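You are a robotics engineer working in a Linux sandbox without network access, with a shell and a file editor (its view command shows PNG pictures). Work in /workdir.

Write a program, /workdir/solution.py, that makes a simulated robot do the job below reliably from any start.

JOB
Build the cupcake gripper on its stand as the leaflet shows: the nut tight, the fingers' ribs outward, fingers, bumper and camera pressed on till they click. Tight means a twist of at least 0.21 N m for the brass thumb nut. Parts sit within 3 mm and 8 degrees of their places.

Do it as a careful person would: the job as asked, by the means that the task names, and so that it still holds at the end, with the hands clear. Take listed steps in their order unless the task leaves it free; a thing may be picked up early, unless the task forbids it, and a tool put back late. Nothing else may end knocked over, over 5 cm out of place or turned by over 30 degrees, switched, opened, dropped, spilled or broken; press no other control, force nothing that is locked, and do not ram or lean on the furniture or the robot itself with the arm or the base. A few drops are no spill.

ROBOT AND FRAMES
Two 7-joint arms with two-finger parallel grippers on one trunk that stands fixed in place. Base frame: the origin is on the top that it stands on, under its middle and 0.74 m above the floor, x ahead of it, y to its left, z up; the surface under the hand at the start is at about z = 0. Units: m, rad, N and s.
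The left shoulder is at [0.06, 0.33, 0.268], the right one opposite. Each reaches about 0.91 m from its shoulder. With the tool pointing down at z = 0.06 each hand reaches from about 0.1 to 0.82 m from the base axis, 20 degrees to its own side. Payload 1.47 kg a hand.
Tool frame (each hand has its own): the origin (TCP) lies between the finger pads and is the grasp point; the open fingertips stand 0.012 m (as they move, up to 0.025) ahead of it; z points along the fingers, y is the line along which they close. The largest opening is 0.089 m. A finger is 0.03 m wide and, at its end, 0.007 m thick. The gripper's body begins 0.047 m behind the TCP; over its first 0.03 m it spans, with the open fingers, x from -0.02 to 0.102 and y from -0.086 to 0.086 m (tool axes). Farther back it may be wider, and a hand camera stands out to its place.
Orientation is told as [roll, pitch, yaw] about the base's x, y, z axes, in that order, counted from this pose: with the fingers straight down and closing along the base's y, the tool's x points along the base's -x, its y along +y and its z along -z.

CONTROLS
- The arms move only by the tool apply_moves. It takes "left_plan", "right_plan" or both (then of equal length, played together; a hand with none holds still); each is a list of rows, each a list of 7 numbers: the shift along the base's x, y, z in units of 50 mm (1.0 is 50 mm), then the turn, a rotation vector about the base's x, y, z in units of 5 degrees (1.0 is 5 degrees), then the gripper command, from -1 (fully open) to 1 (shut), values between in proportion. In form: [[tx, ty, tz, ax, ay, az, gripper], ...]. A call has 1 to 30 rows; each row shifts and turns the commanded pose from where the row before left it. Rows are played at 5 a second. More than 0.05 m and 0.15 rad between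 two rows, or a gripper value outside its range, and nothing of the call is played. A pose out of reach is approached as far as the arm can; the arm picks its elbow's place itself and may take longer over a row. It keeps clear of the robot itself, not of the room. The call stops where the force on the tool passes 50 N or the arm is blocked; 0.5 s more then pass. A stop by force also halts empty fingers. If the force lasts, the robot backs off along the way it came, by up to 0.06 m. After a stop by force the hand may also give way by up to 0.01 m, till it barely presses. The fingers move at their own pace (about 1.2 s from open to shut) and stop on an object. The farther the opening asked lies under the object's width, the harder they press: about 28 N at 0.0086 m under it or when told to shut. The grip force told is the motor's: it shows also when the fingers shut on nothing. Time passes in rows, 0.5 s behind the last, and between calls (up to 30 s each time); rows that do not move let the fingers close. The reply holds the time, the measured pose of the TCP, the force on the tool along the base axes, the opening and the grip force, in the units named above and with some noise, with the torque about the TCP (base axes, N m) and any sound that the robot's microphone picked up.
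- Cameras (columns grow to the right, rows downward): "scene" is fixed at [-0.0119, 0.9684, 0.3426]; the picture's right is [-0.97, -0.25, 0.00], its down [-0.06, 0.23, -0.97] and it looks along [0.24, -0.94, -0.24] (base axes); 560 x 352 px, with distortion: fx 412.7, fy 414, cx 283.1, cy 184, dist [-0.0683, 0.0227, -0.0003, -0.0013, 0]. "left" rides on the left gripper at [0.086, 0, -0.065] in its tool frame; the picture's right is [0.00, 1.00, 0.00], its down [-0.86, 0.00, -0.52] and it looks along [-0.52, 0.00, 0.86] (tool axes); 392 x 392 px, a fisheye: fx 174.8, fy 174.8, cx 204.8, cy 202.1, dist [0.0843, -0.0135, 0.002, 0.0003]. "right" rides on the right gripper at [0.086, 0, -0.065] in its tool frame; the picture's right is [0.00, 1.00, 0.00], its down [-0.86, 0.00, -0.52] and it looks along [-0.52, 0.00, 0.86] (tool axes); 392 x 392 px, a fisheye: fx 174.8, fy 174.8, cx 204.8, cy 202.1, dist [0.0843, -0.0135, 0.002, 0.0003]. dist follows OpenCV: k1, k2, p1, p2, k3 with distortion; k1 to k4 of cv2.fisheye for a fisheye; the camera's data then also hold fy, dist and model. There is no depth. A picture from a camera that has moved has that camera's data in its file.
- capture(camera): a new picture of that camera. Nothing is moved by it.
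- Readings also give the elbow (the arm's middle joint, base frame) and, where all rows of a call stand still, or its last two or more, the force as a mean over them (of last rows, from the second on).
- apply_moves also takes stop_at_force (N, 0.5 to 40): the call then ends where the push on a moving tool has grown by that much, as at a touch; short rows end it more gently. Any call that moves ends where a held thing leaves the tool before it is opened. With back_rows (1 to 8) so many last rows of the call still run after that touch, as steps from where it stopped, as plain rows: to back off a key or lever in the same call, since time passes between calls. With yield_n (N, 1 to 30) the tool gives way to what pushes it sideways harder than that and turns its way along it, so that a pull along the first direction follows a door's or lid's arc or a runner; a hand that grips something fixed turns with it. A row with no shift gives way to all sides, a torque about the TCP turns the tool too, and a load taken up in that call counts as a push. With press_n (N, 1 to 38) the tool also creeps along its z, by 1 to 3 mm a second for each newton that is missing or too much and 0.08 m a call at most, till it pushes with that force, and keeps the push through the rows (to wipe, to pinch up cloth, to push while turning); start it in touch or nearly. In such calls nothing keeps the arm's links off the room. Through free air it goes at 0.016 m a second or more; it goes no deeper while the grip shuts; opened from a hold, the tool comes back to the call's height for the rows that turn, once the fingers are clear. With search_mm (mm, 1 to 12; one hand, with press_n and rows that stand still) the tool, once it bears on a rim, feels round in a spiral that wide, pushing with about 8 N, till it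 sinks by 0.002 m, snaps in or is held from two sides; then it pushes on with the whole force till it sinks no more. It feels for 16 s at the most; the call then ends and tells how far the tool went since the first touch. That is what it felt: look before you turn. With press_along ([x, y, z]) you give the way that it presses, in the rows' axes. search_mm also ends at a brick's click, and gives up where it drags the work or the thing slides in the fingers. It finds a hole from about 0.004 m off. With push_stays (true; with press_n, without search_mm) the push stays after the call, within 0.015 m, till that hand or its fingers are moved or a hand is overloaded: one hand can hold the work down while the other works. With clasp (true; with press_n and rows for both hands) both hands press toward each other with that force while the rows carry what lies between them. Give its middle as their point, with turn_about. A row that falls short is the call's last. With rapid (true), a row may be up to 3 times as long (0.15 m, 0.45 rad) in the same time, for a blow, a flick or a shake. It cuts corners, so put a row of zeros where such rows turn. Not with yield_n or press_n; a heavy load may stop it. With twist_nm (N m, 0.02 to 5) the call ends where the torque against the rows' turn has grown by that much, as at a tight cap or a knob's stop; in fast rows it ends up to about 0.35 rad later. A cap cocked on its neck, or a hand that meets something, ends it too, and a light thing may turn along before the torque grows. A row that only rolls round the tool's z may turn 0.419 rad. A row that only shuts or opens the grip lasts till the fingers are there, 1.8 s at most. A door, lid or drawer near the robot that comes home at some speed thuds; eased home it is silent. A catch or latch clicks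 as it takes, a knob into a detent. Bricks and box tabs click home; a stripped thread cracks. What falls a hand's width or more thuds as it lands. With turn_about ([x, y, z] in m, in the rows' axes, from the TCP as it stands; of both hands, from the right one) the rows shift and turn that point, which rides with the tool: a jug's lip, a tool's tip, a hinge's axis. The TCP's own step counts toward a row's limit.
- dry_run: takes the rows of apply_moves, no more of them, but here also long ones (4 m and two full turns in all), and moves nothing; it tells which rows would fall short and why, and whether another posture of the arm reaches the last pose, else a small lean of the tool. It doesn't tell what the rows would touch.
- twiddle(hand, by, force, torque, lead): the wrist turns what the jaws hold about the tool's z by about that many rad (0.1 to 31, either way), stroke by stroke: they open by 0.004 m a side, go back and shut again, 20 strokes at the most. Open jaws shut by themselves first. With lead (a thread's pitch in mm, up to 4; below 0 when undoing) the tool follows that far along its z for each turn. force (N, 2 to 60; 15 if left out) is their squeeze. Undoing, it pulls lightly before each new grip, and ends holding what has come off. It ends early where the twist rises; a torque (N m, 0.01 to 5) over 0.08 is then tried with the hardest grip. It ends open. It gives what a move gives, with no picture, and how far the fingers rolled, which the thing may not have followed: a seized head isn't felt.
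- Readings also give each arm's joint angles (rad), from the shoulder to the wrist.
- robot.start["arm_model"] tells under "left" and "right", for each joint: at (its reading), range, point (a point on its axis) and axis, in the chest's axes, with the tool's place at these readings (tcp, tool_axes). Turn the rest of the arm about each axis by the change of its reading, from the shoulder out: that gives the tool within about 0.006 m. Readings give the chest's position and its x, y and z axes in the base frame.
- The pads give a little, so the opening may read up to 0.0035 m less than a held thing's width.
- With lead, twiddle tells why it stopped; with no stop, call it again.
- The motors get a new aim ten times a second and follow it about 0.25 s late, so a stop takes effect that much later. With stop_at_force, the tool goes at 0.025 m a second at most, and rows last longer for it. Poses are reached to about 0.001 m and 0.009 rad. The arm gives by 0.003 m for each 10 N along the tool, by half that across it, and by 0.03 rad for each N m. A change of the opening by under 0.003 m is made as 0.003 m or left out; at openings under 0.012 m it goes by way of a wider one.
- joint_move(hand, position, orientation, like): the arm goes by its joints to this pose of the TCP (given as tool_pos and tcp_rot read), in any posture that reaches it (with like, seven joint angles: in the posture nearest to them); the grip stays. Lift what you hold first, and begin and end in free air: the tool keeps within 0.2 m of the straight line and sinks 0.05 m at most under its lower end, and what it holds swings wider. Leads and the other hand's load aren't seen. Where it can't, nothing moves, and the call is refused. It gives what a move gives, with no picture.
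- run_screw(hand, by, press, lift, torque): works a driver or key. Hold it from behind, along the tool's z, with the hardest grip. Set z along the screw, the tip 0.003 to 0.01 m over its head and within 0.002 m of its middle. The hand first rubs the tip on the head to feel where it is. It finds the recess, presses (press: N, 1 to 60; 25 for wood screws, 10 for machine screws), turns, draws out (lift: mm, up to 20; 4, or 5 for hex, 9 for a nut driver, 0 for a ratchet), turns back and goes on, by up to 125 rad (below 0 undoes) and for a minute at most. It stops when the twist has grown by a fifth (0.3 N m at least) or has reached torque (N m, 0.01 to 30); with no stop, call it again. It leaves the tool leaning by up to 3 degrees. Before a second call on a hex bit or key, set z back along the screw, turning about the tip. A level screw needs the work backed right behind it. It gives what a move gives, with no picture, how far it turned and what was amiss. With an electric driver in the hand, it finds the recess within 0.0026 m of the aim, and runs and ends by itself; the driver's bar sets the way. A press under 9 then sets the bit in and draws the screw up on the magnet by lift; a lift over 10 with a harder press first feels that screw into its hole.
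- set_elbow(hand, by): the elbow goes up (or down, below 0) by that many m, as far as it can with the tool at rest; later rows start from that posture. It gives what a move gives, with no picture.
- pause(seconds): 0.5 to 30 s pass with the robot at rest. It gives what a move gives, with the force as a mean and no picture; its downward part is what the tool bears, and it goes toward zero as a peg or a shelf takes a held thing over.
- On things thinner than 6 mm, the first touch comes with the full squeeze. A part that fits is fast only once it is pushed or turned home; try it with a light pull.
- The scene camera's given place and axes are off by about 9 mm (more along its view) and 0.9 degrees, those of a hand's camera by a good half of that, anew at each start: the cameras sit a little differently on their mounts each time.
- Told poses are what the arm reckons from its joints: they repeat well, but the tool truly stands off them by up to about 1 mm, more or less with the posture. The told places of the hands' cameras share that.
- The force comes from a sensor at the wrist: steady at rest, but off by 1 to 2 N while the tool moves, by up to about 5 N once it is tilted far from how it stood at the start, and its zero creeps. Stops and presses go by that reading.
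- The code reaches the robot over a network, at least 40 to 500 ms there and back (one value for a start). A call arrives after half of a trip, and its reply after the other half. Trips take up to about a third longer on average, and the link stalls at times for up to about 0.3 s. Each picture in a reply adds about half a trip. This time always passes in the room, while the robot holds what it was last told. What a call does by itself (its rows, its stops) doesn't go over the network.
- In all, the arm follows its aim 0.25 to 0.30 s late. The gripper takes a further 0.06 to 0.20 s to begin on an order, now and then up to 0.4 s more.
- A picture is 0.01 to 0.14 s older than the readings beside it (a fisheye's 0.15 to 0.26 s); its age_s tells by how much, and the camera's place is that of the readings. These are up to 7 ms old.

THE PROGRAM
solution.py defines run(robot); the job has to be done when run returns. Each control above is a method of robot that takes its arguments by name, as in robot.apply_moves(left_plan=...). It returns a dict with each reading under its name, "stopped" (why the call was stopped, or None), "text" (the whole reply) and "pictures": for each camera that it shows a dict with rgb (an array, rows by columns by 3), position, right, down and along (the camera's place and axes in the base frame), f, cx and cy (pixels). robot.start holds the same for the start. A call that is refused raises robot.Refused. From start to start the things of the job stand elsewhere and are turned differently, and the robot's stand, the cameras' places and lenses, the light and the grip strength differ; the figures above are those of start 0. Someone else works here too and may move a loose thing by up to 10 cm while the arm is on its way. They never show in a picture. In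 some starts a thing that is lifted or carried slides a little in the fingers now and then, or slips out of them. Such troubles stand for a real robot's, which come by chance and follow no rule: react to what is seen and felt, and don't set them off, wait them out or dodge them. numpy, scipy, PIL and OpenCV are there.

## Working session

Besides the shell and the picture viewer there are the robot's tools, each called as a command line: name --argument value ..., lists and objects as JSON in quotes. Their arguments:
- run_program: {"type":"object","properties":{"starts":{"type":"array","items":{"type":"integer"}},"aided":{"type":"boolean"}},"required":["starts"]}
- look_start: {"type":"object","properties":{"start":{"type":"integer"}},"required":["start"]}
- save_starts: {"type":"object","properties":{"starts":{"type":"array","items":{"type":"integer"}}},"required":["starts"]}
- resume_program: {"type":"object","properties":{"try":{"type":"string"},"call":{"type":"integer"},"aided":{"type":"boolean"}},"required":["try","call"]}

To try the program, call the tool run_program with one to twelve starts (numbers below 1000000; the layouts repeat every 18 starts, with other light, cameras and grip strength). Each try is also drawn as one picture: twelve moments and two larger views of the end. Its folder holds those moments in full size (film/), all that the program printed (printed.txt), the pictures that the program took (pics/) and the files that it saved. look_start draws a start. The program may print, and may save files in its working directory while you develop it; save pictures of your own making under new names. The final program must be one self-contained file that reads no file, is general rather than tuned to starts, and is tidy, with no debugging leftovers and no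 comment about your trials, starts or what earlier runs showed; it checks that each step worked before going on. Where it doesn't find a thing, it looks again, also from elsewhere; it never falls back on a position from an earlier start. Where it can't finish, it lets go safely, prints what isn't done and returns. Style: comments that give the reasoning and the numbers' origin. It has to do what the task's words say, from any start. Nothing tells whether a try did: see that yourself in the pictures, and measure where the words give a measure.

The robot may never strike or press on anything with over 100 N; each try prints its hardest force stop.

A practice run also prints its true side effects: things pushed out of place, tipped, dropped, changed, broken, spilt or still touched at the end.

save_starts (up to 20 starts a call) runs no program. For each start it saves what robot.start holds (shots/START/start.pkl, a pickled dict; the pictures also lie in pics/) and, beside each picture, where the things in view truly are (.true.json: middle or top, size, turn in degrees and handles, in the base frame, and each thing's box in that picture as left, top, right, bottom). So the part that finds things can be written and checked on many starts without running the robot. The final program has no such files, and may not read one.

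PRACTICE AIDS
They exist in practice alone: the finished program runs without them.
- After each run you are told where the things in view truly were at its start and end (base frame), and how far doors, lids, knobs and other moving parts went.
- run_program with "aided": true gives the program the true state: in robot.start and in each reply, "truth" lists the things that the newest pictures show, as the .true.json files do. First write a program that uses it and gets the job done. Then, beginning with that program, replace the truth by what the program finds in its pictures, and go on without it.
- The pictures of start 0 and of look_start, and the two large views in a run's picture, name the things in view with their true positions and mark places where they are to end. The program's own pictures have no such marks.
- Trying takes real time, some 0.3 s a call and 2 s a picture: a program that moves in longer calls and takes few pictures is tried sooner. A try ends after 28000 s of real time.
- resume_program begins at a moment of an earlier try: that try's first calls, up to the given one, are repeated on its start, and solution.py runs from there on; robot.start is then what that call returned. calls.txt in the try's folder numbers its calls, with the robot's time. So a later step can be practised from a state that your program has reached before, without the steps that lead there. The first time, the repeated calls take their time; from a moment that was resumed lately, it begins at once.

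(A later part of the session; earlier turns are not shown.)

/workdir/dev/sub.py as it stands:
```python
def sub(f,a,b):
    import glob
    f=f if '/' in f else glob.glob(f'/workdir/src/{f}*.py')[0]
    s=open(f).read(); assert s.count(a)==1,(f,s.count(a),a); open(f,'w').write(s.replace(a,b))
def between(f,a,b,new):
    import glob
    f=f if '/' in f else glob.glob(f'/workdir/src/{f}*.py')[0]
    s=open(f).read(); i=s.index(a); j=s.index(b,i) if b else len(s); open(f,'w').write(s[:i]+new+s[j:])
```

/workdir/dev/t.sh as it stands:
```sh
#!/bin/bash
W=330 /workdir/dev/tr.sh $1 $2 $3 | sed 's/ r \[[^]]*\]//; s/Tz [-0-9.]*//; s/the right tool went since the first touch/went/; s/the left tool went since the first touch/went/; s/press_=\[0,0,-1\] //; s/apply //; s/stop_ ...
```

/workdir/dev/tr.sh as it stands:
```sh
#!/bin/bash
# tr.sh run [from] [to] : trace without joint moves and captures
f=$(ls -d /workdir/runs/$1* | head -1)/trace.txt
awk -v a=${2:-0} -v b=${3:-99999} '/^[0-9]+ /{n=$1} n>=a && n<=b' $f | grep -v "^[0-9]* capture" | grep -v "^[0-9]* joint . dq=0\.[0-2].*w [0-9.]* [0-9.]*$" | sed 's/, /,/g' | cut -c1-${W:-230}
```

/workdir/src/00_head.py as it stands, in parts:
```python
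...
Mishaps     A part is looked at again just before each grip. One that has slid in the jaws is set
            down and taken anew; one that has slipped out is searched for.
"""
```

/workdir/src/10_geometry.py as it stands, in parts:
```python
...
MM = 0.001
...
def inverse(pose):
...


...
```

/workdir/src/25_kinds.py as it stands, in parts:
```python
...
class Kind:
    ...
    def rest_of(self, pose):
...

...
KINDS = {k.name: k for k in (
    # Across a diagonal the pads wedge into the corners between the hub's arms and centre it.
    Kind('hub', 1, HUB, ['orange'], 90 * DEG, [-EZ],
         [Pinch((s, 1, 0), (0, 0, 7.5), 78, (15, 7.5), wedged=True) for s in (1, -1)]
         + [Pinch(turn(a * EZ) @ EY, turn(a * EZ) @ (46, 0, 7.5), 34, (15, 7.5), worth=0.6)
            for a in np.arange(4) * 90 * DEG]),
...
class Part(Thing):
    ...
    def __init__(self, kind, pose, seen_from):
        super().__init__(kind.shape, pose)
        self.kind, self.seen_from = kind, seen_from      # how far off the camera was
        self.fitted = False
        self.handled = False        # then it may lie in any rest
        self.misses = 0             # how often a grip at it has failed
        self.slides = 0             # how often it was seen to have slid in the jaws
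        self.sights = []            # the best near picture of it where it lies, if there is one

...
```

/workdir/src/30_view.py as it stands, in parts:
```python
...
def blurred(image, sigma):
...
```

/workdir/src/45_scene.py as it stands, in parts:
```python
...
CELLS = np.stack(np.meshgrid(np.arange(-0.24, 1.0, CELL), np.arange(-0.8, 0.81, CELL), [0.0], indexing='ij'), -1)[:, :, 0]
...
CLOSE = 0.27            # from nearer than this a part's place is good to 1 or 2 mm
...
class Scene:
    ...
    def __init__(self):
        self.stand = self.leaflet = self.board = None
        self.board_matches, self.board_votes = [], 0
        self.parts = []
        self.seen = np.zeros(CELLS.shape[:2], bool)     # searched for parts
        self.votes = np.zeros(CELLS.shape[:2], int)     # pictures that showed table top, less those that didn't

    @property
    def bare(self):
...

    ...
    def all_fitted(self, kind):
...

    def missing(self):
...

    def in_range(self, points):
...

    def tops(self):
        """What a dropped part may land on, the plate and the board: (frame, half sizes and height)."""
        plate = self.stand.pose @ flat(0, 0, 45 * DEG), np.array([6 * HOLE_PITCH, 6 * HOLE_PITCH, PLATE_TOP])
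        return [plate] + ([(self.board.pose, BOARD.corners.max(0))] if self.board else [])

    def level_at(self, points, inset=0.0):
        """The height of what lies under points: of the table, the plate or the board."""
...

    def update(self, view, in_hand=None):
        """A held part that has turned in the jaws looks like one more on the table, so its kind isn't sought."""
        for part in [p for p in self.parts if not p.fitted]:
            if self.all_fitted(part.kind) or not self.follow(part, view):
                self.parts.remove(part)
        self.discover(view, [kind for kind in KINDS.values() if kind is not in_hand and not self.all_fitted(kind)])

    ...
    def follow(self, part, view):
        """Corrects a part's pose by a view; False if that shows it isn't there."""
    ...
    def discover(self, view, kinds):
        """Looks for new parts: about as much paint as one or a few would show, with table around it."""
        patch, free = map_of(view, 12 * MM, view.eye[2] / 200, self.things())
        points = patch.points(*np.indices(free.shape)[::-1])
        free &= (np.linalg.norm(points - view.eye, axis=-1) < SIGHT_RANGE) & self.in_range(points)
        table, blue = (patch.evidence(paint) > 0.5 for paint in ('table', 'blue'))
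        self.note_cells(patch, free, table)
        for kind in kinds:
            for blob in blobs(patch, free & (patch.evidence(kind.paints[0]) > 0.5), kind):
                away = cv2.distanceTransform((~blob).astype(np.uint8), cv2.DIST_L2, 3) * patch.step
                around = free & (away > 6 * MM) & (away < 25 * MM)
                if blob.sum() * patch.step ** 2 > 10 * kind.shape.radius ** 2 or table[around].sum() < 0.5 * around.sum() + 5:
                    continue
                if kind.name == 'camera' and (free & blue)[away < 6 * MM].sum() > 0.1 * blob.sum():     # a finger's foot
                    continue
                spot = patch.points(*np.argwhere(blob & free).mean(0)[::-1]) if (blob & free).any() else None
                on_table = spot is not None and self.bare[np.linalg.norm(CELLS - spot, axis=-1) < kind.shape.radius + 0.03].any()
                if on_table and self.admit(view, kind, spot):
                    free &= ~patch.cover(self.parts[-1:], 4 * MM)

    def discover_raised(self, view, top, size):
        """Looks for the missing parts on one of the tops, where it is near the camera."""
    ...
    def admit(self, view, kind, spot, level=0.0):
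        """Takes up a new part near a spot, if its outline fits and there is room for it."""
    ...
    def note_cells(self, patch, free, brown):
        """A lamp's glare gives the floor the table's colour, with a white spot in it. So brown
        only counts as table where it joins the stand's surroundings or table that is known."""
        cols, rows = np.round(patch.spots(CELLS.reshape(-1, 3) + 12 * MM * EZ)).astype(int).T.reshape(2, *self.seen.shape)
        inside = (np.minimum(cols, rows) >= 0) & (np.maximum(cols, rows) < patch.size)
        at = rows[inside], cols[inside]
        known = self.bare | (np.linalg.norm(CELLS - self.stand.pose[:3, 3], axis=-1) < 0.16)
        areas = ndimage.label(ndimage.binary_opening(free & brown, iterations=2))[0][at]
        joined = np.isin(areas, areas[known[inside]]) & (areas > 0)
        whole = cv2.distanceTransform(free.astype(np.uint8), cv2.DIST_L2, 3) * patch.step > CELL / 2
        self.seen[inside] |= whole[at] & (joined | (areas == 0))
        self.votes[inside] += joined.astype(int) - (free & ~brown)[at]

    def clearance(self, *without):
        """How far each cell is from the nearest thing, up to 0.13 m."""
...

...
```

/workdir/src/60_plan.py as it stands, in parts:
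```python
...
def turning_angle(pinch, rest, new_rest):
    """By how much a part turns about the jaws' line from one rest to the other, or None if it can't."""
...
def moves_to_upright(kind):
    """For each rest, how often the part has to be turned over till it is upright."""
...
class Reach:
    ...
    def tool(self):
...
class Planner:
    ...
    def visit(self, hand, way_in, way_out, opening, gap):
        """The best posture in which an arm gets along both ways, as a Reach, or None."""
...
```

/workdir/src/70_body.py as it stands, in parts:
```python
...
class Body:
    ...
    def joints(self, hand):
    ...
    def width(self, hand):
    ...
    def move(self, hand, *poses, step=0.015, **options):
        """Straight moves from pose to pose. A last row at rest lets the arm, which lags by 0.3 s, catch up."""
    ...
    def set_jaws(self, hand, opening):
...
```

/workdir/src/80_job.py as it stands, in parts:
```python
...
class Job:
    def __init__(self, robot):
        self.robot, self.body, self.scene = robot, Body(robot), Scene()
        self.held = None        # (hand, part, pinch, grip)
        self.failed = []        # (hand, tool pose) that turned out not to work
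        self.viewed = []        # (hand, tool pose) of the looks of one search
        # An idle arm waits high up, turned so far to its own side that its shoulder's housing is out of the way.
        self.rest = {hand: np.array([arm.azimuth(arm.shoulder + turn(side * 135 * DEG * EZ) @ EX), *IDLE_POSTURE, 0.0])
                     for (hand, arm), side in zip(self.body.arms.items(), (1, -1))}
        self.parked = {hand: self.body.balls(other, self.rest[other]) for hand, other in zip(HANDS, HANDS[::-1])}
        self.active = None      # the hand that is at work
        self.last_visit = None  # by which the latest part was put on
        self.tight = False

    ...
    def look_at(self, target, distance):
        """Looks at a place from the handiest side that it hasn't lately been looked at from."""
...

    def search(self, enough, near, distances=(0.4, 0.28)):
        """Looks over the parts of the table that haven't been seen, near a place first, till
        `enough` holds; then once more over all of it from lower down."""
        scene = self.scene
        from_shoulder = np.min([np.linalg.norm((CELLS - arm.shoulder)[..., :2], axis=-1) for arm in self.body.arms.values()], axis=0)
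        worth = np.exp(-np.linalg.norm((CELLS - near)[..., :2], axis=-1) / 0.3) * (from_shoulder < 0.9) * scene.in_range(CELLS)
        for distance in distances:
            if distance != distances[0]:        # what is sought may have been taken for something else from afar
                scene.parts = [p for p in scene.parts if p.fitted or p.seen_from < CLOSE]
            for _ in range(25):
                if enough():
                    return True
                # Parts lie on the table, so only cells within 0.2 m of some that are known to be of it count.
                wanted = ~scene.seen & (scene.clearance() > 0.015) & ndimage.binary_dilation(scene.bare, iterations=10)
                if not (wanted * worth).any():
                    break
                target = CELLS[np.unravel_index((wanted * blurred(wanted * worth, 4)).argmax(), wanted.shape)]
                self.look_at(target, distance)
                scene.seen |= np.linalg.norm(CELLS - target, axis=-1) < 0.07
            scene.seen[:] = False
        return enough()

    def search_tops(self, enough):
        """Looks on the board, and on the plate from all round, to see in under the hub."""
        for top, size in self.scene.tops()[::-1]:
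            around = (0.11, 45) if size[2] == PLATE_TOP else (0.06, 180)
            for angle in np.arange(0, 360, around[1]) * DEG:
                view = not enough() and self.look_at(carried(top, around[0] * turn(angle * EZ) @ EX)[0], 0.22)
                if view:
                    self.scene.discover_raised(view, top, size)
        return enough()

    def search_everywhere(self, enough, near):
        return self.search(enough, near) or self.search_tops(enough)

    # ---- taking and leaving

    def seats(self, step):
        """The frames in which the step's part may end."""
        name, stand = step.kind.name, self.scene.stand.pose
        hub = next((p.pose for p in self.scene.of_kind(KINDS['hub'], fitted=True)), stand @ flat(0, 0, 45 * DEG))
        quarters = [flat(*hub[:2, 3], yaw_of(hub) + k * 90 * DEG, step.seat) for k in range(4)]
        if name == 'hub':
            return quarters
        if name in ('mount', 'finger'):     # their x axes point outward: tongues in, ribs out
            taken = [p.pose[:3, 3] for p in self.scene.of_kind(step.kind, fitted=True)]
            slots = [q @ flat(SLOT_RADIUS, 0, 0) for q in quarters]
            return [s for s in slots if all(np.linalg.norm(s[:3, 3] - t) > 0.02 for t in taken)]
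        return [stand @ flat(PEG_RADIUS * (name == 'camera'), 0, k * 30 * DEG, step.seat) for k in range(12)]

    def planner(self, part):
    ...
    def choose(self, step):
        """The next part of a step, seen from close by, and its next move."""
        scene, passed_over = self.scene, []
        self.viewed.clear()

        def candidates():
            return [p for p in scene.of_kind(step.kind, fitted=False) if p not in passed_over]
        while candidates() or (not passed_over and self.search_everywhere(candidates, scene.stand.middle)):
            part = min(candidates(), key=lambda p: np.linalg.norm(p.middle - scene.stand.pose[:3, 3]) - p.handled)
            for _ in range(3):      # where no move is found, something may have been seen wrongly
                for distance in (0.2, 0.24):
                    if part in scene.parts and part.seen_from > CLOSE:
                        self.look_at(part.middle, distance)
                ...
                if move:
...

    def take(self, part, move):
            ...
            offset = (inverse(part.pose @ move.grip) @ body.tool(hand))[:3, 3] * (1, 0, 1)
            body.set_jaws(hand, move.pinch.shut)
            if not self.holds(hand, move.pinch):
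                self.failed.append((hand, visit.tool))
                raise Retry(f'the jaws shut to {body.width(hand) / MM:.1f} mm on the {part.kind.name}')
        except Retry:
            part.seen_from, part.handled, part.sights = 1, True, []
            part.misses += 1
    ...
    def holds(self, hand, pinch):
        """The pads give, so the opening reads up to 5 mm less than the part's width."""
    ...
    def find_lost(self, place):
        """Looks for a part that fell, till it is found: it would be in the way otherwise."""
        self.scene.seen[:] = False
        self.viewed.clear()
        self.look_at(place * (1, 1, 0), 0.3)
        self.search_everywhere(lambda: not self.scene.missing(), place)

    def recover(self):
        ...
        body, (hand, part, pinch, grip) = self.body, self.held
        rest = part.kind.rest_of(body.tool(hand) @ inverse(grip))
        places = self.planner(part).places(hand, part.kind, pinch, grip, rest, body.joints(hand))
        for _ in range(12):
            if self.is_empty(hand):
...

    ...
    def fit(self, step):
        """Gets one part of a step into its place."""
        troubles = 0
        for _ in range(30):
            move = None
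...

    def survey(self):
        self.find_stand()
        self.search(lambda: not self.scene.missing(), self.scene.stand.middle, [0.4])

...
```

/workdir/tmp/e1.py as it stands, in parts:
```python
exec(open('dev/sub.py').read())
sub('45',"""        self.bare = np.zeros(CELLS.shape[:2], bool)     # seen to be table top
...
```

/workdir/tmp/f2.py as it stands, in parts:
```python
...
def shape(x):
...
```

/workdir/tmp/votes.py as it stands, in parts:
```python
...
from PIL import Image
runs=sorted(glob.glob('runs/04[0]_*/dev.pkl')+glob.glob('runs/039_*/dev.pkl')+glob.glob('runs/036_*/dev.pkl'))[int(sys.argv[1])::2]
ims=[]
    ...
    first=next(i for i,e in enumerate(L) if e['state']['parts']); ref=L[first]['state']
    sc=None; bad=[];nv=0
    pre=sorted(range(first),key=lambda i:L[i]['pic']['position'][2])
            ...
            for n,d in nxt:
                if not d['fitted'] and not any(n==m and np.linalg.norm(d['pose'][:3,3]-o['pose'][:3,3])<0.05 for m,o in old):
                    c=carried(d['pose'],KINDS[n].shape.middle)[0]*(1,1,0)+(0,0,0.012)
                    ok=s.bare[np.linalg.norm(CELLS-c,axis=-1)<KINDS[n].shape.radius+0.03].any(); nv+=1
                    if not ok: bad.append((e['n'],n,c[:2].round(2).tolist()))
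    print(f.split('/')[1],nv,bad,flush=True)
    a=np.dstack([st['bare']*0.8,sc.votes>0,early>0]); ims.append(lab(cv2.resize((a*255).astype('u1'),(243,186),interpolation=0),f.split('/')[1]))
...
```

View /workdir/tmp/votes1.png

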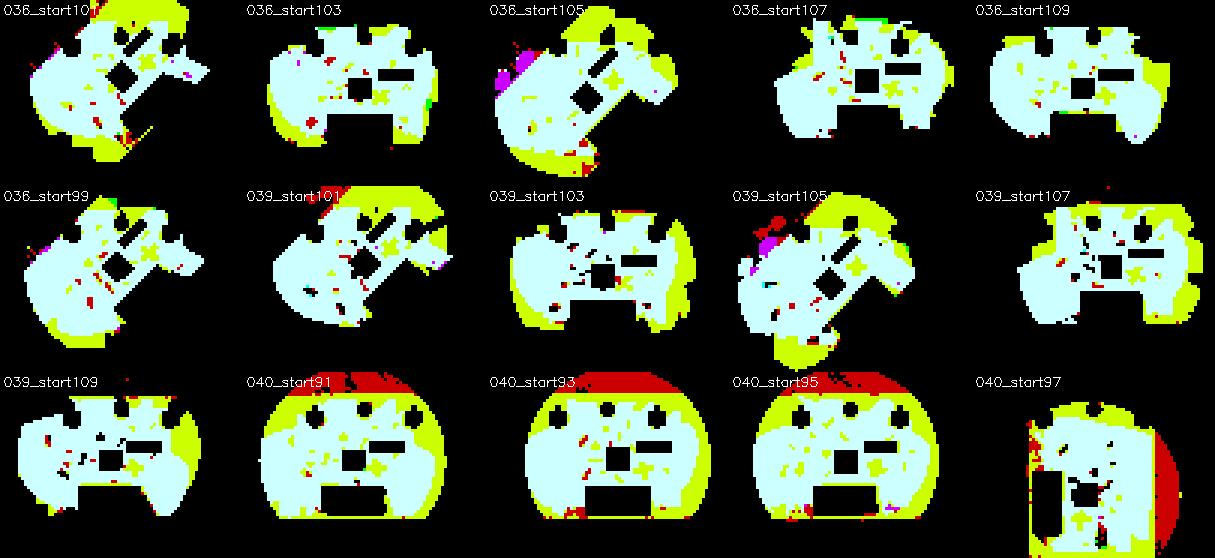

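```bash
cd /workdir; cat > tmp/e2.py <<'E'
exec(open('dev/sub.py').read())
sub('80',"""            body.set_jaws(hand, move.pinch.shut)
            if not self.holds(hand, move.pinch):
                self.failed.append((hand, visit.tool))
""","""            body.set_jaws(hand, move.pinch.shut)
            # A dropped part may stand on three corners; the jaws then hold it by two edges.
            part.askew = part.handled and 3 * MM <= body.width(hand) - move.pinch.width < 10 * MM
            if not (part.askew or self.holds(hand, move.pinch)):
                self.failed.append((hand, visit.tool))
""")
sub('80',"""        rest = part.kind.rest_of(body.tool(hand) @ inverse(grip))
        places = self.planner(part).places(hand, part.kind, pinch, grip, rest, body.joints(hand))
""","""        kind, planner = part.kind, self.planner(part)
        rest = kind.rest_of(body.tool(hand) @ inverse(grip))
        # One that is held askew is set down turned, so that it topples into a steadier rest.
        turned = [r for r in np.argsort(moves_to_upright(kind))
                  if part.askew and r != rest and turning_angle(pinch, kind.rests[rest], kind.rests[r]) is not None]
        places = (way for r in [*turned, rest] for way in planner.places(hand, kind, pinch, grip, r, body.joints(hand)))
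""")
sub('45',"""        self.misses = 0             # how often a grip at it has failed
""","""        self.askew = False          # the last grip found it wider than it seemed
        self.misses = 0             # how often a grip at it has failed
""")
E
python3 tmp/e2.py; sed -n 1,200p src/50_arm.py | sed -n '150,286p' >/dev/null; cat dev/build.py; grep -n "STATE" runs/040_start94/trace.txt | sed -n 8,16p;  grep -n "STATE" runs/040_start97/trace.txt | head -12
```

```text
import glob,sys
a=sys.argv[1:]
s=''.join(open(f).read() for f in sorted(glob.glob('/workdir/src/[0-9]*.py')))
if 'final' not in a:
    res=[x[7:].split(':') for x in a if x.startswith('resume=')]; stop=[x[5:] for x in a if x.startswith('stop=')]
    s+=f"\n\nRESUME={(res[0][0],int(res[0][1])) if res else None!r}\nSTOP={stop[0] if stop else None!r}\n"+open('/workdir/dev/hook.py').read()
    for x in a:
        if x.startswith('extra='): s+=open(x[6:]).read()
compile(s,'solution.py','exec'); open('/workdir/solution.py','w').write(s); print(len(s.splitlines()),'lines')
268:STATE 210 mount
299:STATE 235 mount
329:STATE 261 mount
361:STATE 288 mount
370:STATE 293 mount
384:STATE 302 mount
396:STATE 311 mount
408:STATE 318 mount
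428:STATE 334 mount
88:STATE 62 hub
122:STATE 90 mount
146:STATE 108 mount
185:STATE 138 mount
210:STATE 158 mount
247:STATE 189 mount
278:STATE 213 mount
391:STATE 312 mount
399:STATE 316 mount
421:STATE 329 mount
473:STATE 373 mount
492:STATE 384 mountTraceback (most recent call last):
  File "/workdir/tmp/e2.py", line 20, in <module>
    sub('45',"""        self.misses = 0             # how often a grip at it has failed
    ~~~^^^^^^^^^^^^^^^^^^^^^^^^^^^^^^^^^^^^^^^^^^^^^^^^^^^^^^^^^^^^^^^^^^^^^^^^^^^^^^^^
    ""","""        self.askew = False          # the last grip found it wider than it seemed
    ^^^^^^^^^^^^^^^^^^^^^^^^^^^^^^^^^^^^^^^^^^^^^^^^^^^^^^^^^^^^^^^^^^^^^^^^^^^^^^^^^^^^^^^^
            self.misses = 0             # how often a grip at it has failed
            ^^^^^^^^^^^^^^^^^^^^^^^^^^^^^^^^^^^^^^^^^^^^^^^^^^^^^^^^^^^^^^^
    """)
    ^^^^
  File "<string>", line 4, in sub
AssertionError: ('/workdir/src/45_scene.py', 0, '        self.misses = 0             # how often a grip at it has failed\n')
```

```bash
cd /workdir; cat > tmp/e2.py <<'E'
exec(open('dev/sub.py').read())
sub('25',"""        self.misses = 0             # how often a grip at it has failed
""","""        self.askew = False          # the last grip found it wider than it seemed
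        self.misses = 0             # how often a grip at it has failed
""")
E
python3 tmp/e2.py; python3 dev/build.py resume=040_start94:293 stop=disc; sed -n 1,3p runs/040_start94/calls.txt; sed -n '292,296p' runs/040_start94/calls.txt | cut -c1-120
```

```text
2456 lines
1 1.9 s joint_move
2 3.5 s joint_move
3 5.3 s joint_move
292 544.4 s apply_moves
293 544.5 s capture
294 547.7 s joint_move
295 547.8 s capture
296 551.5 s apply_moves
```

resume_program --try "040_start94" --call 293 --aided true

```text
start 94: the program ran to its end; ended at 758 s after 116 calls; force stops 0; side effects: none; picture: runs/041_start94/film.png
truly, at the start (base frame, m): orange cross hub middle [0.401, 0.194, 0.008], turned -44.0 degrees; white finger mount middle [0.172, 0.146, 0.019], turned -104.0 degrees; white finger mount middle [0.125, -0.099, 0.019], turned -177.0 degrees; white finger mount middle [0.25, -0.139, 0.019], turned 116.0 degrees; white finger mount middle [0.439, -0.051, 0.019], turned 137.0 degrees; red clamp disc middle [0.23, -0.235, 0.005], turned 85.0 degrees; brass thumb nut middle [0.299, -0.232, 0.008], turned 50.0 degrees; green palm bumper middle [0.513, -0.436, 0.009], turned -125.0 degrees; black camera middle [0.377, -0.362, 0.012], turned 138.0 degrees; blue finger middle [0.21, -0.379, 0.011], turned 107.0 degrees; blue finger middle [0.474, -0.326, 0.011], turned 35.0 degrees; blue finger middle [0.212, -0.475, 0.011], turned -153.0 degrees; blue finger middle [0.416, -0.474, 0.011], turned -86.0 degrees; cupcake gripper leaflet middle [0.609, -0.049, 0.133], turned -92.0 degrees; parts board middle [0.25, 0.155, 0.008], turned -90.0 degrees
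truly, at the end (base frame, m): orange cross hub middle [0.34, -0.079, 0.074], turned -90.0 degrees; white finger mount middle [0.339, -0.12, 0.087], turned -90.0 degrees; white finger mount middle [0.299, -0.08, 0.087], turned 180.0 degrees; white finger mount middle [0.339, -0.038, 0.087], turned 90.0 degrees; white finger mount middle [0.381, -0.079, 0.087], turned 0.0 degrees; red clamp disc middle [0.23, -0.235, 0.005], turned 85.0 degrees; green palm bumper middle [0.513, -0.436, 0.009], turned -125.0 degrees; black camera middle [0.377, -0.362, 0.012], turned 138.0 degrees; blue finger middle [0.21, -0.379, 0.011], turned 107.0 degrees; blue finger middle [0.474, -0.326, 0.011], turned 35.0 degrees; blue finger middle [0.212, -0.475, 0.011], turned -153.0 degrees; blue finger middle [0.416, -0.474, 0.011], turned -86.0 degrees
[304] Trying again: the jaws shut to 28.1 mm on the mount.
[306] Trying again: the mount is not where it was.
[309] Trying again: the mount is not where it was.
[320] Trying again: the mount is not where it was.
[332] Trying again: the mount is not where it was.
[343] Trying again: the mount is no longer held as it was.
[404] Not finished, since dev stop. Left to do: fit 1 x disc, fit 1 x nut, fit 1 x bumper, fit 4 x finger, fit 1 x camera, tighten the nut.
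[409] calls 409 pics 15 cpu 22
```

```bash
cd /workdir; W=170 dev/t.sh 041_start94 293 404 | grep -v "^[0-9]* [lr] s5"
```

```text
    ~ mount@[198.9,177.0,20.8] y-164 r7 d0.18 by 1.6  truth[1.1,1.0,-2.8] yaw-172.0 tilt56
301 r n=3 p [187.3,174.9,35.0] F [-1.0,0.5,1.4]  w 28.1 27.9
302 r n=3 p [187.3,174.5,34.7] F [-1.1,0.1,0.4]  w 43.9 0.0
303 r n=6 d=[-25.6,-7.3,53.9] p [161.9,167.2,88.3] F [-1.2,0.2,0.3]  w 43.9 0.1
    ~ mount@[199.2,178.9,20.8] y-157 r7 d0.18 by 4.7  truth[2.8,0.1,-1.8] yaw-166.0 tilt56
PRINT Trying again: the jaws shut to 28.1 mm on the mount.
STATE 304 mount
CHOSE mount@[199.2,178.9,20.8] y-157 r7 d0.18 right pinch0 lean27 open44 cost1.3/0.4 final=False goal[397.6,121.4,0.0] cpu4
    ~ mount@[197.4,176.7,20.8] y69 r7 d0.18 by 41.2  truth[4.6,2.3,-1.8] yaw-166.0 tilt56
PRINT Trying again: the mount is not where it was.
STATE 306 mount
CHOSE mount@[197.4,176.7,20.8] y69 r7 d0.18 right pinch0 lean7 open44 cost2.0/1.0 final=False goal[401.4,117.6,0.0] cpu6
    ~ mount@[198.0,179.4,20.8] y-129 r7 d0.18 by 44.0  truth[4.0,-0.4,-1.8] yaw-166.0 tilt56
PRINT Trying again: the mount is not where it was.
STATE 309 mount
CHOSE mount@[198.0,179.4,20.8] y-129 r7 d0.18 left pinch0 lean27 open36 cost2.3/0.0 final=False goal[397.6,121.4,0.0] cpu8
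319 l n=3 p [174.7,148.4,93.0] F [-0.1,0.5,2.3]  w 35.9 0.1
    ~ mount@[198.2,177.6,20.8] y80 r7 d0.17 by 42.1  truth[3.8,1.4,-1.8] yaw-166.0 tilt56
PRINT Trying again: the mount is not where it was.
STATE 320 mount
CHOSE mount@[198.2,177.6,20.8] y80 r7 d0.17 right pinch0 lean7 open44 cost2.1/0.7 final=False goal[398.6,122.4,0.0] cpu10
    ~ mount@[200.1,179.3,20.8] y-153 r7 d0.18 by 39.7  truth[1.9,-0.3,-1.8] yaw-166.0 tilt56
PRINT Trying again: the mount is not where it was.
STATE 332 mount
CHOSE mount@[200.1,179.3,20.8] y-153 r7 d0.18 right pinch0 lean27 open44 cost1.3/0.4 final=False goal[397.6,121.4,0.0] cpu12
    ~ mount@[200.3,179.6,20.8] y-151 r7 d0.18 by 1.0  truth[1.7,-0.6,-1.8] yaw-166.0 tilt56
342 r n=3 p [188.7,173.5,38.9] F [-1.5,0.1,0.8]  w 27.6 28.2
343 r n=5 d=[-0.3,0.3,59.6] p [187.9,173.7,98.2] F [-1.2,0.0,0.1]  w 27.6 27.6
PRINT Trying again: the mount is no longer held as it was.
    HELD mount@[400.2,120.0,94.4] y150 r0 d0.00 tilt0  truth[0.8,1.0,-3.4] yaw150.0 tilt50
349 r s3 n=9 d=[0.5,-0.3,-10.8] p [405.2,117.6,45.0] F [0.2,-0.7,-0.7]  w 27.6 27.9 stopped in row 4: FORCE
350 r n=3 p [405.1,117.4,45.0] F [0.3,-0.8,-1.2]  w 39.3 0.0
351 r n=6 d=[29.0,-16.8,67.1] p [434.0,100.4,112.2] F [0.1,-0.8,-1.4]  w 39.3 0.1
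    ~ mount@[398.1,113.6,11.7] y173 r1 d0.20 by 40.3  truth[0.9,0.4,0.3] yaw172.0 tilt90
STATE 352 mount
CHOSE mount@[398.1,113.6,11.7] y173 r1 d0.20 left pinch2 lean25 open70 cost0.4/1.7 final=False goal[397.6,181.4,0.0] cpu16
363 l n=3 p [397.9,106.8,88.3] F [-0.6,-0.2,1.9]  w 70.7 0.1
    ~ mount@[398.2,113.1,11.7] y173 r1 d0.15 by 0.5  truth[0.8,0.9,0.3] yaw172.0 tilt90
371 l n=3 p [397.8,105.4,28.7] F [-0.8,-0.2,2.0]  w 51.2 26.7
372 l n=5 d=[0.3,0.2,59.8] p [398.1,105.5,88.5] F [-0.2,-0.2,1.5]  w 51.2 26.8
    HELD mount@[400.2,180.0,94.3] y150 r0 d0.00 tilt0  truth[0.8,0.0,-1.3] yaw150.0 tilt1
379 l s3 n=8 d=[0.1,-0.2,-10.5] p [409.4,194.2,27.7] F [-1.4,-0.4,0.7]  w 51.2 26.9 stopped in row 7: FORCE
380 l n=3 p [409.4,194.2,27.6] F [-1.3,-0.9,-0.4]  w 66.8 0.0
381 l n=6 d=[34.0,58.9,31.7] p [443.6,253.5,59.4] F [-1.2,-0.9,-0.6]  w 67.1 0.0
    ~ mount@[400.4,178.4,19.0] y148 r0 d0.18 by 2.2  truth[0.6,1.6,0.0] yaw150.0 tilt0
STATE 382 mount
CHOSE mount@[400.4,178.4,19.0] y148 r0 d0.18 right pinch0 lean0 open44 cost0.2/0.5 final=True goal[384.8,-80.0,68.0] cpu20
390 r n=3 p [397.3,180.3,101.0] F [-0.5,-0.2,-0.5]  w 43.2 0.0
    ~ mount@[401.0,179.3,19.0] y148 r0 d0.18 by 1.1  truth[0.0,0.7,0.0] yaw150.0 tilt0
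394 r n=3 p [398.4,181.1,41.1] F [-0.7,0.0,-0.3]  w 23.9 27.8
395 r n=5 d=[-0.6,-0.1,59.8] p [396.6,181.0,100.5] F [-0.7,0.2,-0.8]  w 23.9 28.1
    HELD mount@[382.3,-79.6,107.8] y-0 r0 d0.00 tilt0  truth[-1.3,0.6,0.2] yaw0.0 tilt0
401 r s4 n=10 d=[-0.3,-0.4,-21.8] p [384.7,-79.0,109.5] F [-1.1,-0.5,2.1]  w 23.9 27.6
402 r n=3 p [384.4,-79.2,109.0] F [-0.9,0.0,-0.4]  w 40.0 0.0
403 r n=5 d=[0.0,0.0,60.0] p [384.4,-79.4,168.4] F [-0.8,0.0,-0.5]  w 40.0 0.1
INSPECT True mount@[382.0,-79.4,87.0] y1 r0 d0.18 [0.91 1.  ]  truth[-1.0,0.4,-0.0] yaw0.0 tilt0 hub hub@[339.8,-80.1,73.5] y1 r0 d0.17  truth[0.2,1.1,0.5] yaw-90.0 tilt0
PRINT Not finished,since dev stop. Left to do: fit 1 x disc,fit 1 x nut,fit 1 x bumper,fit 4 x finger,fit 1 x camera,tighten the nut.
```

```bash
cd /workdir; python3 dev/build.py resume=040_start97:138 stop=disc
```

```text
2456 lines
```

resume_program --try "040_start97" --call 138 --aided true

```text
start 97: the program ran to its end; ended at 2399 s after 1290 calls; force stops 0; side effects: none; picture: runs/042_start97/film.png
truly, at the start (base frame, m): orange cross hub middle [0.731, -0.082, 0.008], turned 177.0 degrees; white finger mount middle [0.874, -0.057, 0.019], turned 133.0 degrees; white finger mount middle [0.664, 0.115, 0.019], turned -169.0 degrees; white finger mount middle [0.616, 0.053, 0.019], turned 16.0 degrees; white finger mount middle [0.588, 0.158, 0.019], turned -153.0 degrees; red clamp disc middle [0.419, 0.008, 0.005], turned 18.0 degrees; brass thumb nut middle [0.36, 0.133, 0.008], turned -32.0 degrees; green palm bumper middle [0.231, 0.116, 0.009], turned 93.0 degrees; black camera middle [0.54, 0.051, 0.012], turned -2.0 degrees; blue finger middle [0.569, -0.139, 0.011], turned -84.0 degrees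; blue finger middle [0.493, 0.102, 0.011], turned -119.0 degrees; blue finger middle [0.271, -0.202, 0.011], turned 47.0 degrees; blue finger middle [0.469, -0.123, 0.011], turned -174.0 degrees; cupcake gripper leaflet middle [0.623, -0.301, 0.133], turned 180.0 degrees
truly, at the end (base frame, m): orange cross hub middle [0.57, -0.04, 0.074], turned 180.0 degrees; white finger mount middle [0.571, 0.002, 0.087], turned 90.0 degrees; white finger mount middle [0.57, -0.081, 0.087], turned -91.0 degrees; white finger mount middle [0.612, -0.041, 0.087], turned 0.0 degrees; white finger mount middle [0.529, -0.04, 0.087], turned 180.0 degrees; red clamp disc middle [0.419, 0.008, 0.005], turned 18.0 degrees; brass thumb nut middle [0.36, 0.133, 0.008], turned -32.0 degrees; green palm bumper middle [0.231, 0.116, 0.009], turned 93.0 degrees; black camera middle [0.54, 0.051, 0.012], turned -2.0 degrees; blue finger middle [0.569, -0.139, 0.011], turned -84.0 degrees; blue finger middle [0.493, 0.102, 0.011], turned -119.0 degrees; blue finger middle [0.271, -0.202, 0.011], turned 47.0 degrees; blue finger middle [0.469, -0.123, 0.011], turned -174.0 degrees
[171] Trying again: the mount is not where it was.
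[188] Trying again: the mount is not where it was.
[192] Trying again: the mount is not where it was.
[197] Trying again: the mount is not where it was.
[202] Trying again: the mount is not where it was.
[215] Trying again: the jaws shut to 0.0 mm on the mount.
[361] Trying again: the mount is not where it was.
[443] Trying again: the mount is not where it was.
[494] Trying again: the mount is not where it was.
[498] Trying again: the mount is not where it was.
[503] Trying again: the mount is not where it was.
[592] Trying again: the mount is not where it was.
[707] Trying again: the mount is not where it was.
[860] Trying again: the mount is not where it was.
[863] Trying again: the mount is not where it was.
[916] Trying again: the mount is not where it was.
[993] Trying again: the mount is not where it was.
[1017] Trying again: the mount is not where it was.
[1022] Trying again: the mount is not where it was.
[1025] Trying again: the mount is not where it was.
[1029] Trying again: the mount is not where it was.
[1035] Trying again: the mount is not where it was.
[1040] Trying again: the mount is not where it was.
[1046] Trying again: the mount is not where it was.
[1050] Trying again: the mount is not where it was.
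[1054] Trying again: the mount is not where it was.
[1058] Trying again: the mount is not where it was.
[1062] Trying again: the mount is not where it was.
[1159] Trying again: the mount is not where it was.
[1163] Trying again: the mount is not where it was.
[1209] Trying again: the mount is not where it was.
[1422] Not finished, since dev stop. Left to do: fit 1 x disc, fit 1 x nut, fit 1 x bumper, fit 4 x finger, fit 1 x camera, tighten the nut.
[1428] calls 1428 pics 230 cpu 205
```

```bash
cd /workdir; grep -E "new|CHOSE|RAISED|STATE" runs/042_start97/trace.txt | cut -c1-62 | tr -s ' ' | awk '{printf "%s | ", $0} /CHOSE/{print ""}' | cut -c1-330 | head -60
```

```text
STATE 138 mount | CHOSE mount@[588.4, 157.9, 19.0] y-152 r0 d0.21 left pinch0 le | 
STATE 156 mount | CHOSE mount@[874.0, -57.8, 19.0] y134 r0 d0.16 right pinch2 le | 
STATE 171 mount |  + new nut@[622.2, 472.5, 8.0] y0 r0 d0.20 truth[-262.2, - | CHOSE mount@[605.9, 451.0, 19.0] y143 r0 d0.18 left pinch0 lea | 
 + new mount@[685.6, 426.2, 20.8] y8 r7 d0.20 truth[20.4,  | STATE 188 mount | CHOSE mount@[685.6, 426.2, 20.8] y8 r7 d0.20 left pinch0 lean7 | 
STATE 192 mount | CHOSE mount@[653.9, 442.4, 20.8] y18 r7 d0.14 left pinch0 lean | 
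STATE 197 mount | CHOSE mount@[641.1, 453.8, 20.8] y7 r7 d0.14 left pinch0 lean1 | 
 + new nut@[634.5, 489.4, 8.0] y0 r0 d0.20 truth[-274.5, - | STATE 202 mount | CHOSE mount@[627.9, 471.4, 20.8] y175 r7 d0.14 left pinch0 lea | 
STATE 215 mount |  + new nut@[277.2, 414.7, 8.0] y0 r0 d0.39 truth[82.8, -28 |  + new mount@[874.1, -56.0, 19.0] y133 r0 d0.39 truth[-0.1 |  + new disc@[419.7, 7.1, 4.5] y0 r0 d0.51 truth[-0.7, 0.9, |  + new nut@[911.3, -434.5, 8.0] y0 r0 d0.55 truth[-551.3,  | CHOSE mount@[875.1, -57.4, 19.0] y133 r0 d0.21 right pinch2 le | 
STATE 277 mount | CHOSE mount@[599.9, 200.2, 19.0] y90 r0 d0.20 left pinch0 lean | 
STATE 302 mount |  + new mount@[512.9, 607.1, 19.0] y62 r0 d0.38 truth[193.1 | CHOSE mount@[571.5, 632.8, 19.0] y22 r0 d0.18 left pinch0 lean | 
STATE 361 mount |  + new nut@[361.8, 132.6, 8.0] y0 r0 d0.30 truth[-1.8, 0.4 |  + new bumper@[234.6, 115.4, 8.5] y0 r0 d0.32 truth[-3.6,  |  + new finger@[271.7, -200.5, 11.2] y46 r2 d0.33 truth[-0. |  + new disc@[422.2, 9.8, 4.5] y0 r0 d0.35 truth[-3.2, -1.8 |  + new mount@[339.0, 444.2, 19.0] y0 r0 d0.26 truth[232.0, |  + new 
STATE 443 mount |  + new mount@[514.5, 599.5, 19.0] y-50 r0 d0.38 truth[191. |  + new camera@[222.9, 437.7, 12.0] y-171 r1 d0.44 truth[31 | CHOSE mount@[570.6, 625.8, 20.8] y23 r7 d0.18 left pinch0 lean | 
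STATE 494 mount | CHOSE mount@[566.9, 621.8, 20.8] y14 r7 d0.14 left pinch0 lean | 
STATE 498 mount | CHOSE mount@[561.6, 623.0, 20.8] y13 r7 d0.14 left pinch0 lean | 
STATE 503 mount |  + new nut@[361.4, 132.2, 8.0] y0 r0 d0.30 truth[-1.4, 0.8 |  + new bumper@[233.8, 114.8, 8.5] y0 r0 d0.32 truth[-2.8,  |  + new finger@[270.1, -202.6, 11.2] y46 r2 d0.33 truth[0.9 |  + new disc@[422.1, 8.5, 4.5] y0 r0 d0.35 truth[-3.1, -0.5 |  + new mount@[343.5, 444.5, 19.0] y1 r0 d0.26 truth[227.5, | CHOSE m
STATE 592 mount |  + new camera@[223.2, 438.7, 12.0] y-170 r1 d0.44 truth[31 |  + new disc@[419.2, 6.8, 4.5] y0 r0 d0.27 truth[-0.2, 1.2, |  + new nut@[361.1, 131.8, 8.0] y0 r0 d0.29 truth[-1.1, 1.2 |  + new bumper@[233.1, 115.4, 8.5] y0 r0 d0.32 truth[-2.1,  |  + new finger@[272.6, -201.7, 11.2] y50 r2 d0.37 truth[-1. |  + new 
STATE 707 mount |  + new mount@[201.9, 455.5, 19.0] y86 r0 d0.40 truth[369.1 |  + new mount@[440.0, 416.6, 19.0] y-8 r0 d0.39 truth[131.0 |  + new nut@[361.4, 132.3, 8.0] y0 r0 d0.29 truth[-1.4, 0.7 |  + new bumper@[233.9, 115.2, 8.5] y0 r0 d0.32 truth[-2.9,  |  + new finger@[271.0, -201.4, 11.2] y47 r2 d0.33 truth[-0. |  + new 
STATE 860 mount | CHOSE mount@[295.0, 462.9, 19.0] y-174 r0 d0.15 left pinch0 le | 
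STATE 863 mount |  + new nut@[909.4, 410.7, 8.0] y0 r0 d0.37 truth[-549.4, - |  + new mount@[506.7, 609.6, 19.0] y71 r0 d0.38 truth[199.3 |  + new nut@[537.5, 581.1, 8.0] y0 r0 d0.38 truth[-177.5, - |  + new camera@[222.3, 438.9, 12.0] y-171 r1 d0.44 truth[31 | CHOSE mount@[547.4, 631.4, 19.0] y149 r0 d0.18 left pinch0 lea | 
STATE 916 mount |  + new disc@[419.2, 7.1, 4.5] y0 r0 d0.27 truth[-0.2, 0.9, |  + new nut@[361.1, 132.3, 8.0] y0 r0 d0.29 truth[-1.1, 0.7 |  + new bumper@[232.9, 115.7, 8.5] y0 r0 d0.32 truth[-1.9,  |  + new finger@[272.4, -201.2, 11.2] y50 r2 d0.37 truth[-1. |  + new mount@[719.3, 450.7, 19.0] y-0 r0 d0.22 truth[-13.3 | CHOSE m
STATE 993 mount |  + new mount@[412.8, 412.8, 19.0] y-8 r0 d0.39 truth[158.2 | CHOSE mount@[458.2, 467.7, 19.0] y-138 r0 d0.18 left pinch0 le | 
 + new mount@[543.8, 529.7, 20.8] y7 r7 d0.20 truth[162.2, | STATE 1017 mount | CHOSE mount@[543.8, 529.7, 20.8] y7 r7 d0.20 left pinch0 lean2 | 
STATE 1022 mount | CHOSE mount@[562.7, 543.1, 20.8] y5 r7 d0.14 left pinch0 lean2 | 
STATE 1025 mount | CHOSE mount@[580.8, 556.7, 20.8] y5 r7 d0.14 left pinch0 lean2 | 
STATE 1029 mount | CHOSE mount@[596.6, 569.5, 20.8] y175 r7 d0.15 left pinch0 lea | 
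STATE 1035 mount | CHOSE mount@[631.5, 580.2, 20.8] y-153 r7 d0.15 left pinch0 le | 
STATE 1040 mount | CHOSE mount@[665.2, 595.7, 20.8] y142 r7 d0.15 left pinch0 lea | 
STATE 1046 mount | CHOSE mount@[696.6, 598.8, 20.8] y179 r7 d0.15 left pinch0 lea | 
STATE 1050 mount | CHOSE mount@[727.9, 608.8, 20.8] y161 r7 d0.15 left pinch0 lea | 
STATE 1054 mount | CHOSE mount@[759.5, 615.4, 20.8] y-167 r7 d0.15 left pinch0 le | 
STATE 1058 mount | CHOSE mount@[790.2, 626.4, 20.8] y17 r7 d0.15 left pinch0 lean | 
STATE 1062 mount |  + new camera@[216.8, 440.8, 12.0] y-171 r1 d0.44 truth[32 |  + new nut@[361.5, 133.0, 8.0] y0 r0 d0.30 truth[-1.5, 0.0 |  + new bumper@[233.9, 115.8, 8.5] y0 r0 d0.32 truth[-2.9,  |  + new finger@[271.3, -200.3, 11.2] y47 r2 d0.33 truth[-0. |  + new disc@[421.6, 9.5, 4.5] y0 r0 d0.35 truth[-2.6, -1.5 |  + new
STATE 1159 mount | CHOSE mount@[322.4, 465.7, 20.1] y176 r2 d0.15 left pinch0 lea | 
STATE 1163 mount |  + new mount@[510.5, 605.1, 19.0] y73 r0 d0.38 truth[195.5 |  + new nut@[542.7, 584.7, 8.0] y0 r0 d0.38 truth[-182.7, - |  + new camera@[223.3, 438.1, 12.0] y-170 r1 d0.44 truth[31 | CHOSE mount@[560.5, 629.0, 19.0] y-122 r0 d0.18 left pinch0 le | 
STATE 1209 mount |  + new nut@[361.5, 132.5, 8.0] y0 r0 d0.30 truth[-1.5, 0.5 |  + new bumper@[234.2, 115.2, 8.5] y0 r0 d0.32 truth[-3.2,  |  + new finger@[271.1, -200.9, 11.2] y47 r2 d0.33 truth[-0. |  + new disc@[422.4, 8.5, 4.5] y0 r0 d0.35 truth[-3.4, -0.5 | CHOSE mount@[707.0, 59.7, 34.0] y-95 r0 d0.20 left pinch-1 lea | 
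STATE 1400 mount | CHOSE mount@[600.6, 200.3, 19.0] y-115 r0 d0.16 left pinch0 le | 
```

```bash
cd /workdir; cat > tmp/e3.py <<'E'
exec(open('dev/sub.py').read())
sub('45',"""# pictures that showed table top, less those that didn't
""","""# above 0 where the pictures show table top
""")
sub('45',"""    def tops(self):
""","""    def on_table(self, kind, spot):
        near = np.linalg.norm((CELLS - spot)[..., :2], axis=-1) < kind.shape.radius + 0.03
        return self.bare[near].any() or self.level_at(spot)[0] > 0

    def tops(self):
""")
sub('45',"""            if self.all_fitted(part.kind) or not self.follow(part, view):
""","""            if self.all_fitted(part.kind) or not self.follow(part, view) or not self.on_table(part.kind, part.middle):
""")
sub('45',"""                on_table = spot is not None and self.bare[np.linalg.norm(CELLS - spot, axis=-1) < kind.shape.radius + 0.03].any()
                if on_table and self.admit(view, kind, spot):
""","""                if spot is not None and self.on_table(kind, spot) and self.admit(view, kind, spot):
""")
sub('45',"""So brown
        only counts as table where it joins the stand's surroundings or table that is known.\"\"\"""","""So brown only counts
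        where it joins the stand's surroundings or known table, and another colour counts thrice against it.\"\"\"""")
sub('45',"joined.astype(int) - (free & ~brown)[at]","joined - 3 * (free & ~brown)[at]")
between('80',"    def search(self, enough, near","    def search_tops",'''    def search(self, enough, near, distance):
        """Looks over the parts of the table that haven't been seen, near a place first, till `enough` holds."""
        scene = self.scene
        from_shoulder = np.min([np.linalg.norm((CELLS - arm.shoulder)[..., :2], axis=-1) for arm in self.body.arms.values()], axis=0)
        worth = np.exp(-np.linalg.norm((CELLS - near)[..., :2], axis=-1) / 0.3) * (from_shoulder < 0.9) * scene.in_range(CELLS)
        for _ in range(25):
            # Parts lie on the table, so only cells within 0.2 m of some that are known to be of it count.
            wanted = ~scene.seen & (scene.clearance() > 0.015) & ndimage.binary_dilation(scene.bare, iterations=10)
            if enough() or not (wanted * worth).any():
                break
            target = CELLS[np.unravel_index((wanted * blurred(wanted * worth, 4)).argmax(), wanted.shape)]
            self.look_at(target, distance)
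            scene.seen |= np.linalg.norm(CELLS - target, axis=-1) < 0.07

''')
between('80',"                    self.scene.discover_raised(view, top, size)","    # ---- taking and leaving",'''                    self.scene.discover_raised(view, top, size)

    def search_everywhere(self, enough, near):
        """Searches the table from high up, then the tops, then the table from lower down. So that
        a false find can't always come first, each further search for a part begins one stage later."""
        scene = self.scene
        for stage in np.roll(['high', 'tops', 'low'], -self.searches):
            scene.seen[:] = False
            if stage == 'tops':
                self.search_tops(enough)
            elif stage == 'high':
                self.search(enough, near, 0.4)
            else:       # what is sought may have been taken for something else from afar
                scene.parts = [p for p in scene.parts if p.fitted or p.seen_from < CLOSE]
                self.search(enough, near, 0.28)
            if enough():
                break
        self.searches += 1
        return enough()

''')
sub('80',"""        self.scene.seen[:] = False
        self.viewed.clear()
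        self.look_at(place * (1, 1, 0), 0.3)
        self.search_everywhere(lambda: not self.scene.missing(), place)
""","""        self.viewed.clear()
        self.look_at(place * (1, 1, 0), 0.3)
        if self.scene.missing():
            self.searches = 0
            self.search_everywhere(lambda: not self.scene.missing(), place)
""")
sub('80',"""        troubles = 0
""","""        troubles = self.searches = 0
""")
sub('80',"self.scene.stand.middle, [0.4])","self.scene.stand.middle, 0.4)")
sub('80',"""        self.active = None      # the hand that is at work
""","""        self.searches = 0       # for the part that is now wanted
        self.active = None      # the hand that is at work
""")
sub('00',"one that has slipped out is searched for.","one that has slipped out is searched for, also on the parts\n            board and on the stand's plate.")
E
python3 tmp/e3.py; grep -n "def carried" -A6 src/10_geometry.py; sed -n '/def search_tops/,/# ---- taking/p' src/80_job.py
```

```text
52:def carried(pose, points):
53-    """Points of a frame (or of a stack of frames), told in the outer frame."""
54-    return points @ np.swapaxes(pose[..., :3, :3], -1, -2) + pose[..., None, :3, 3]
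55-
56-
57-def inverse(pose):
58-    return frame(pose[:3, :3].T, -pose[:3, :3].T @ pose[:3, 3])
    def search_tops(self, enough):
        """Looks on the board, and on the plate from all round, to see in under the hub."""
        for top, size in self.scene.tops()[::-1]:
            around = (0.11, 45) if size[2] == PLATE_TOP else (0.06, 180)
            for angle in np.arange(0, 360, around[1]) * DEG:
                view = not enough() and self.look_at(carried(top, around[0] * turn(angle * EZ) @ EX)[0], 0.22)
                if view:
                    self.scene.discover_raised(view, top, size)

    def search_everywhere(self, enough, near):
        """Searches the table from high up, then the tops, then the table from lower down. So that
        a false find can't always come first, each further search for a part begins one stage later."""
        scene = self.scene
        for stage in np.roll(['high', 'tops', 'low'], -self.searches):
            scene.seen[:] = False
            if stage == 'tops':
                self.search_tops(enough)
            elif stage == 'high':
                self.search(enough, near, 0.4)
            else:       # what is sought may have been taken for something else from afar
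                scene.parts = [p for p in scene.parts if p.fitted or p.seen_from < CLOSE]
                self.search(enough, near, 0.28)
            if enough():
                break
        self.searches += 1
        return enough()

    # ---- taking and leaving
```

```bash
cd /workdir; export OMP_NUM_THREADS=1; python3 - <<'E'
s=open('tmp/votes.py').read()
s=s.replace("if not d['fitted'] and not any(n==m and np.linalg.norm(d['pose'][:3,3]-o['pose'][:3,3])<0.05 for m,o in old):","if not d['fitted']:")
s=s.replace("ok=s.bare[np.linalg.norm(CELLS-c,axis=-1)<KINDS[n].shape.radius+0.03].any(); nv+=1","ok=s.on_table(KINDS[n],c); nv+=1; low=min(low,s.bare[np.linalg.norm(CELLS-c,axis=-1)<KINDS[n].shape.radius+0.03].sum()) if ok and not s.level_at(c)[0] else low")
s=s.replace("bad=[];nv=0","bad=[];nv=0;low=99").replace("bad.append((e['n'],n,c[:2].round(2).tolist()))","bad.append(n[0]+'%.1f,%.1f'%tuple(c[:2]))").replace("nv,bad,flush","'low',low,sorted(set(bad)),flush")
s=s.replace("glob.glob('runs/036_*/dev.pkl')","glob.glob('runs/03[46]_*/dev.pkl')")
open('tmp/votes.py','w').write(s)
E
python3 tmp/votes.py 0 > tmp/o0.txt 2>&1 & python3 tmp/votes.py 1 > tmp/o1.txt 2>&1; wait; cat tmp/o0.txt tmp/o1.txt | tr -d "'" | cut -c1-150
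```

```text
034_start79 low 5 []
034_start85 low 3 []
034_start87 low 0 [n0.0,-0.5, n0.1,-0.5, n0.9,-0.0]
034_start89 low 3 []
034_start91 low 11 []
034_start93 low 5 []
036_start100 low 3 []
036_start102 low 0 [n0.1,0.5, n0.1,0.6]
036_start104 low 4 []
036_start106 low 11 []
036_start108 low 5 []
036_start98 low 10 []
039_start100 low 9 []
039_start102 low 1 [n0.0,0.5, n0.1,0.5, n0.1,0.6]
039_start104 low 2 [m-0.2,0.1, n-0.1,0.1, n-0.2,0.0, n-0.2,0.1, n-0.2,0.2]
039_start106 low 11 []
039_start108 low 11 []
040_start90 low 10 []
040_start92 low 9 []
040_start94 low 1 []
040_start96 low 1 [c0.7,-0.2]
034_start84 low 11 [n0.1,0.5]
034_start86 low 11 []
034_start88 low 10 []
034_start90 low 4 []
034_start92 low 9 []
034_start94 low 12 []
036_start101 low 4 [n-0.1,-0.3, n-0.1,-0.4]
036_start103 low 9 []
036_start105 low 2 [n0.0,-0.5, n0.1,-0.4]
036_start107 low 5 []
036_start109 low 12 []
036_start99 low 12 [n-0.1,-0.3, n-0.2,-0.3]
039_start101 low 6 [n-0.1,-0.3, n-0.1,-0.4, n-0.2,-0.2, n-0.2,-0.3]
039_start103 low 5 []
039_start105 low 1 [n0.0,-0.5]
039_start107 low 12 []
039_start109 low 12 []
040_start91 low 4 []
040_start93 low 1 [c-0.2,0.1, c-0.2,0.2]
040_start95 low 1 []
040_start97 low 2 [m0.3,0.5, m0.4,0.5, m0.4,0.6, m0.5,0.5, m0.5,0.6, m0.6,0.5, m0.6,0.6, m0.7,0.5, m0.7,0.6, m0.8,0.5, m0.8,0.6, n0.4,0.5, n0.4,0.6, n
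```

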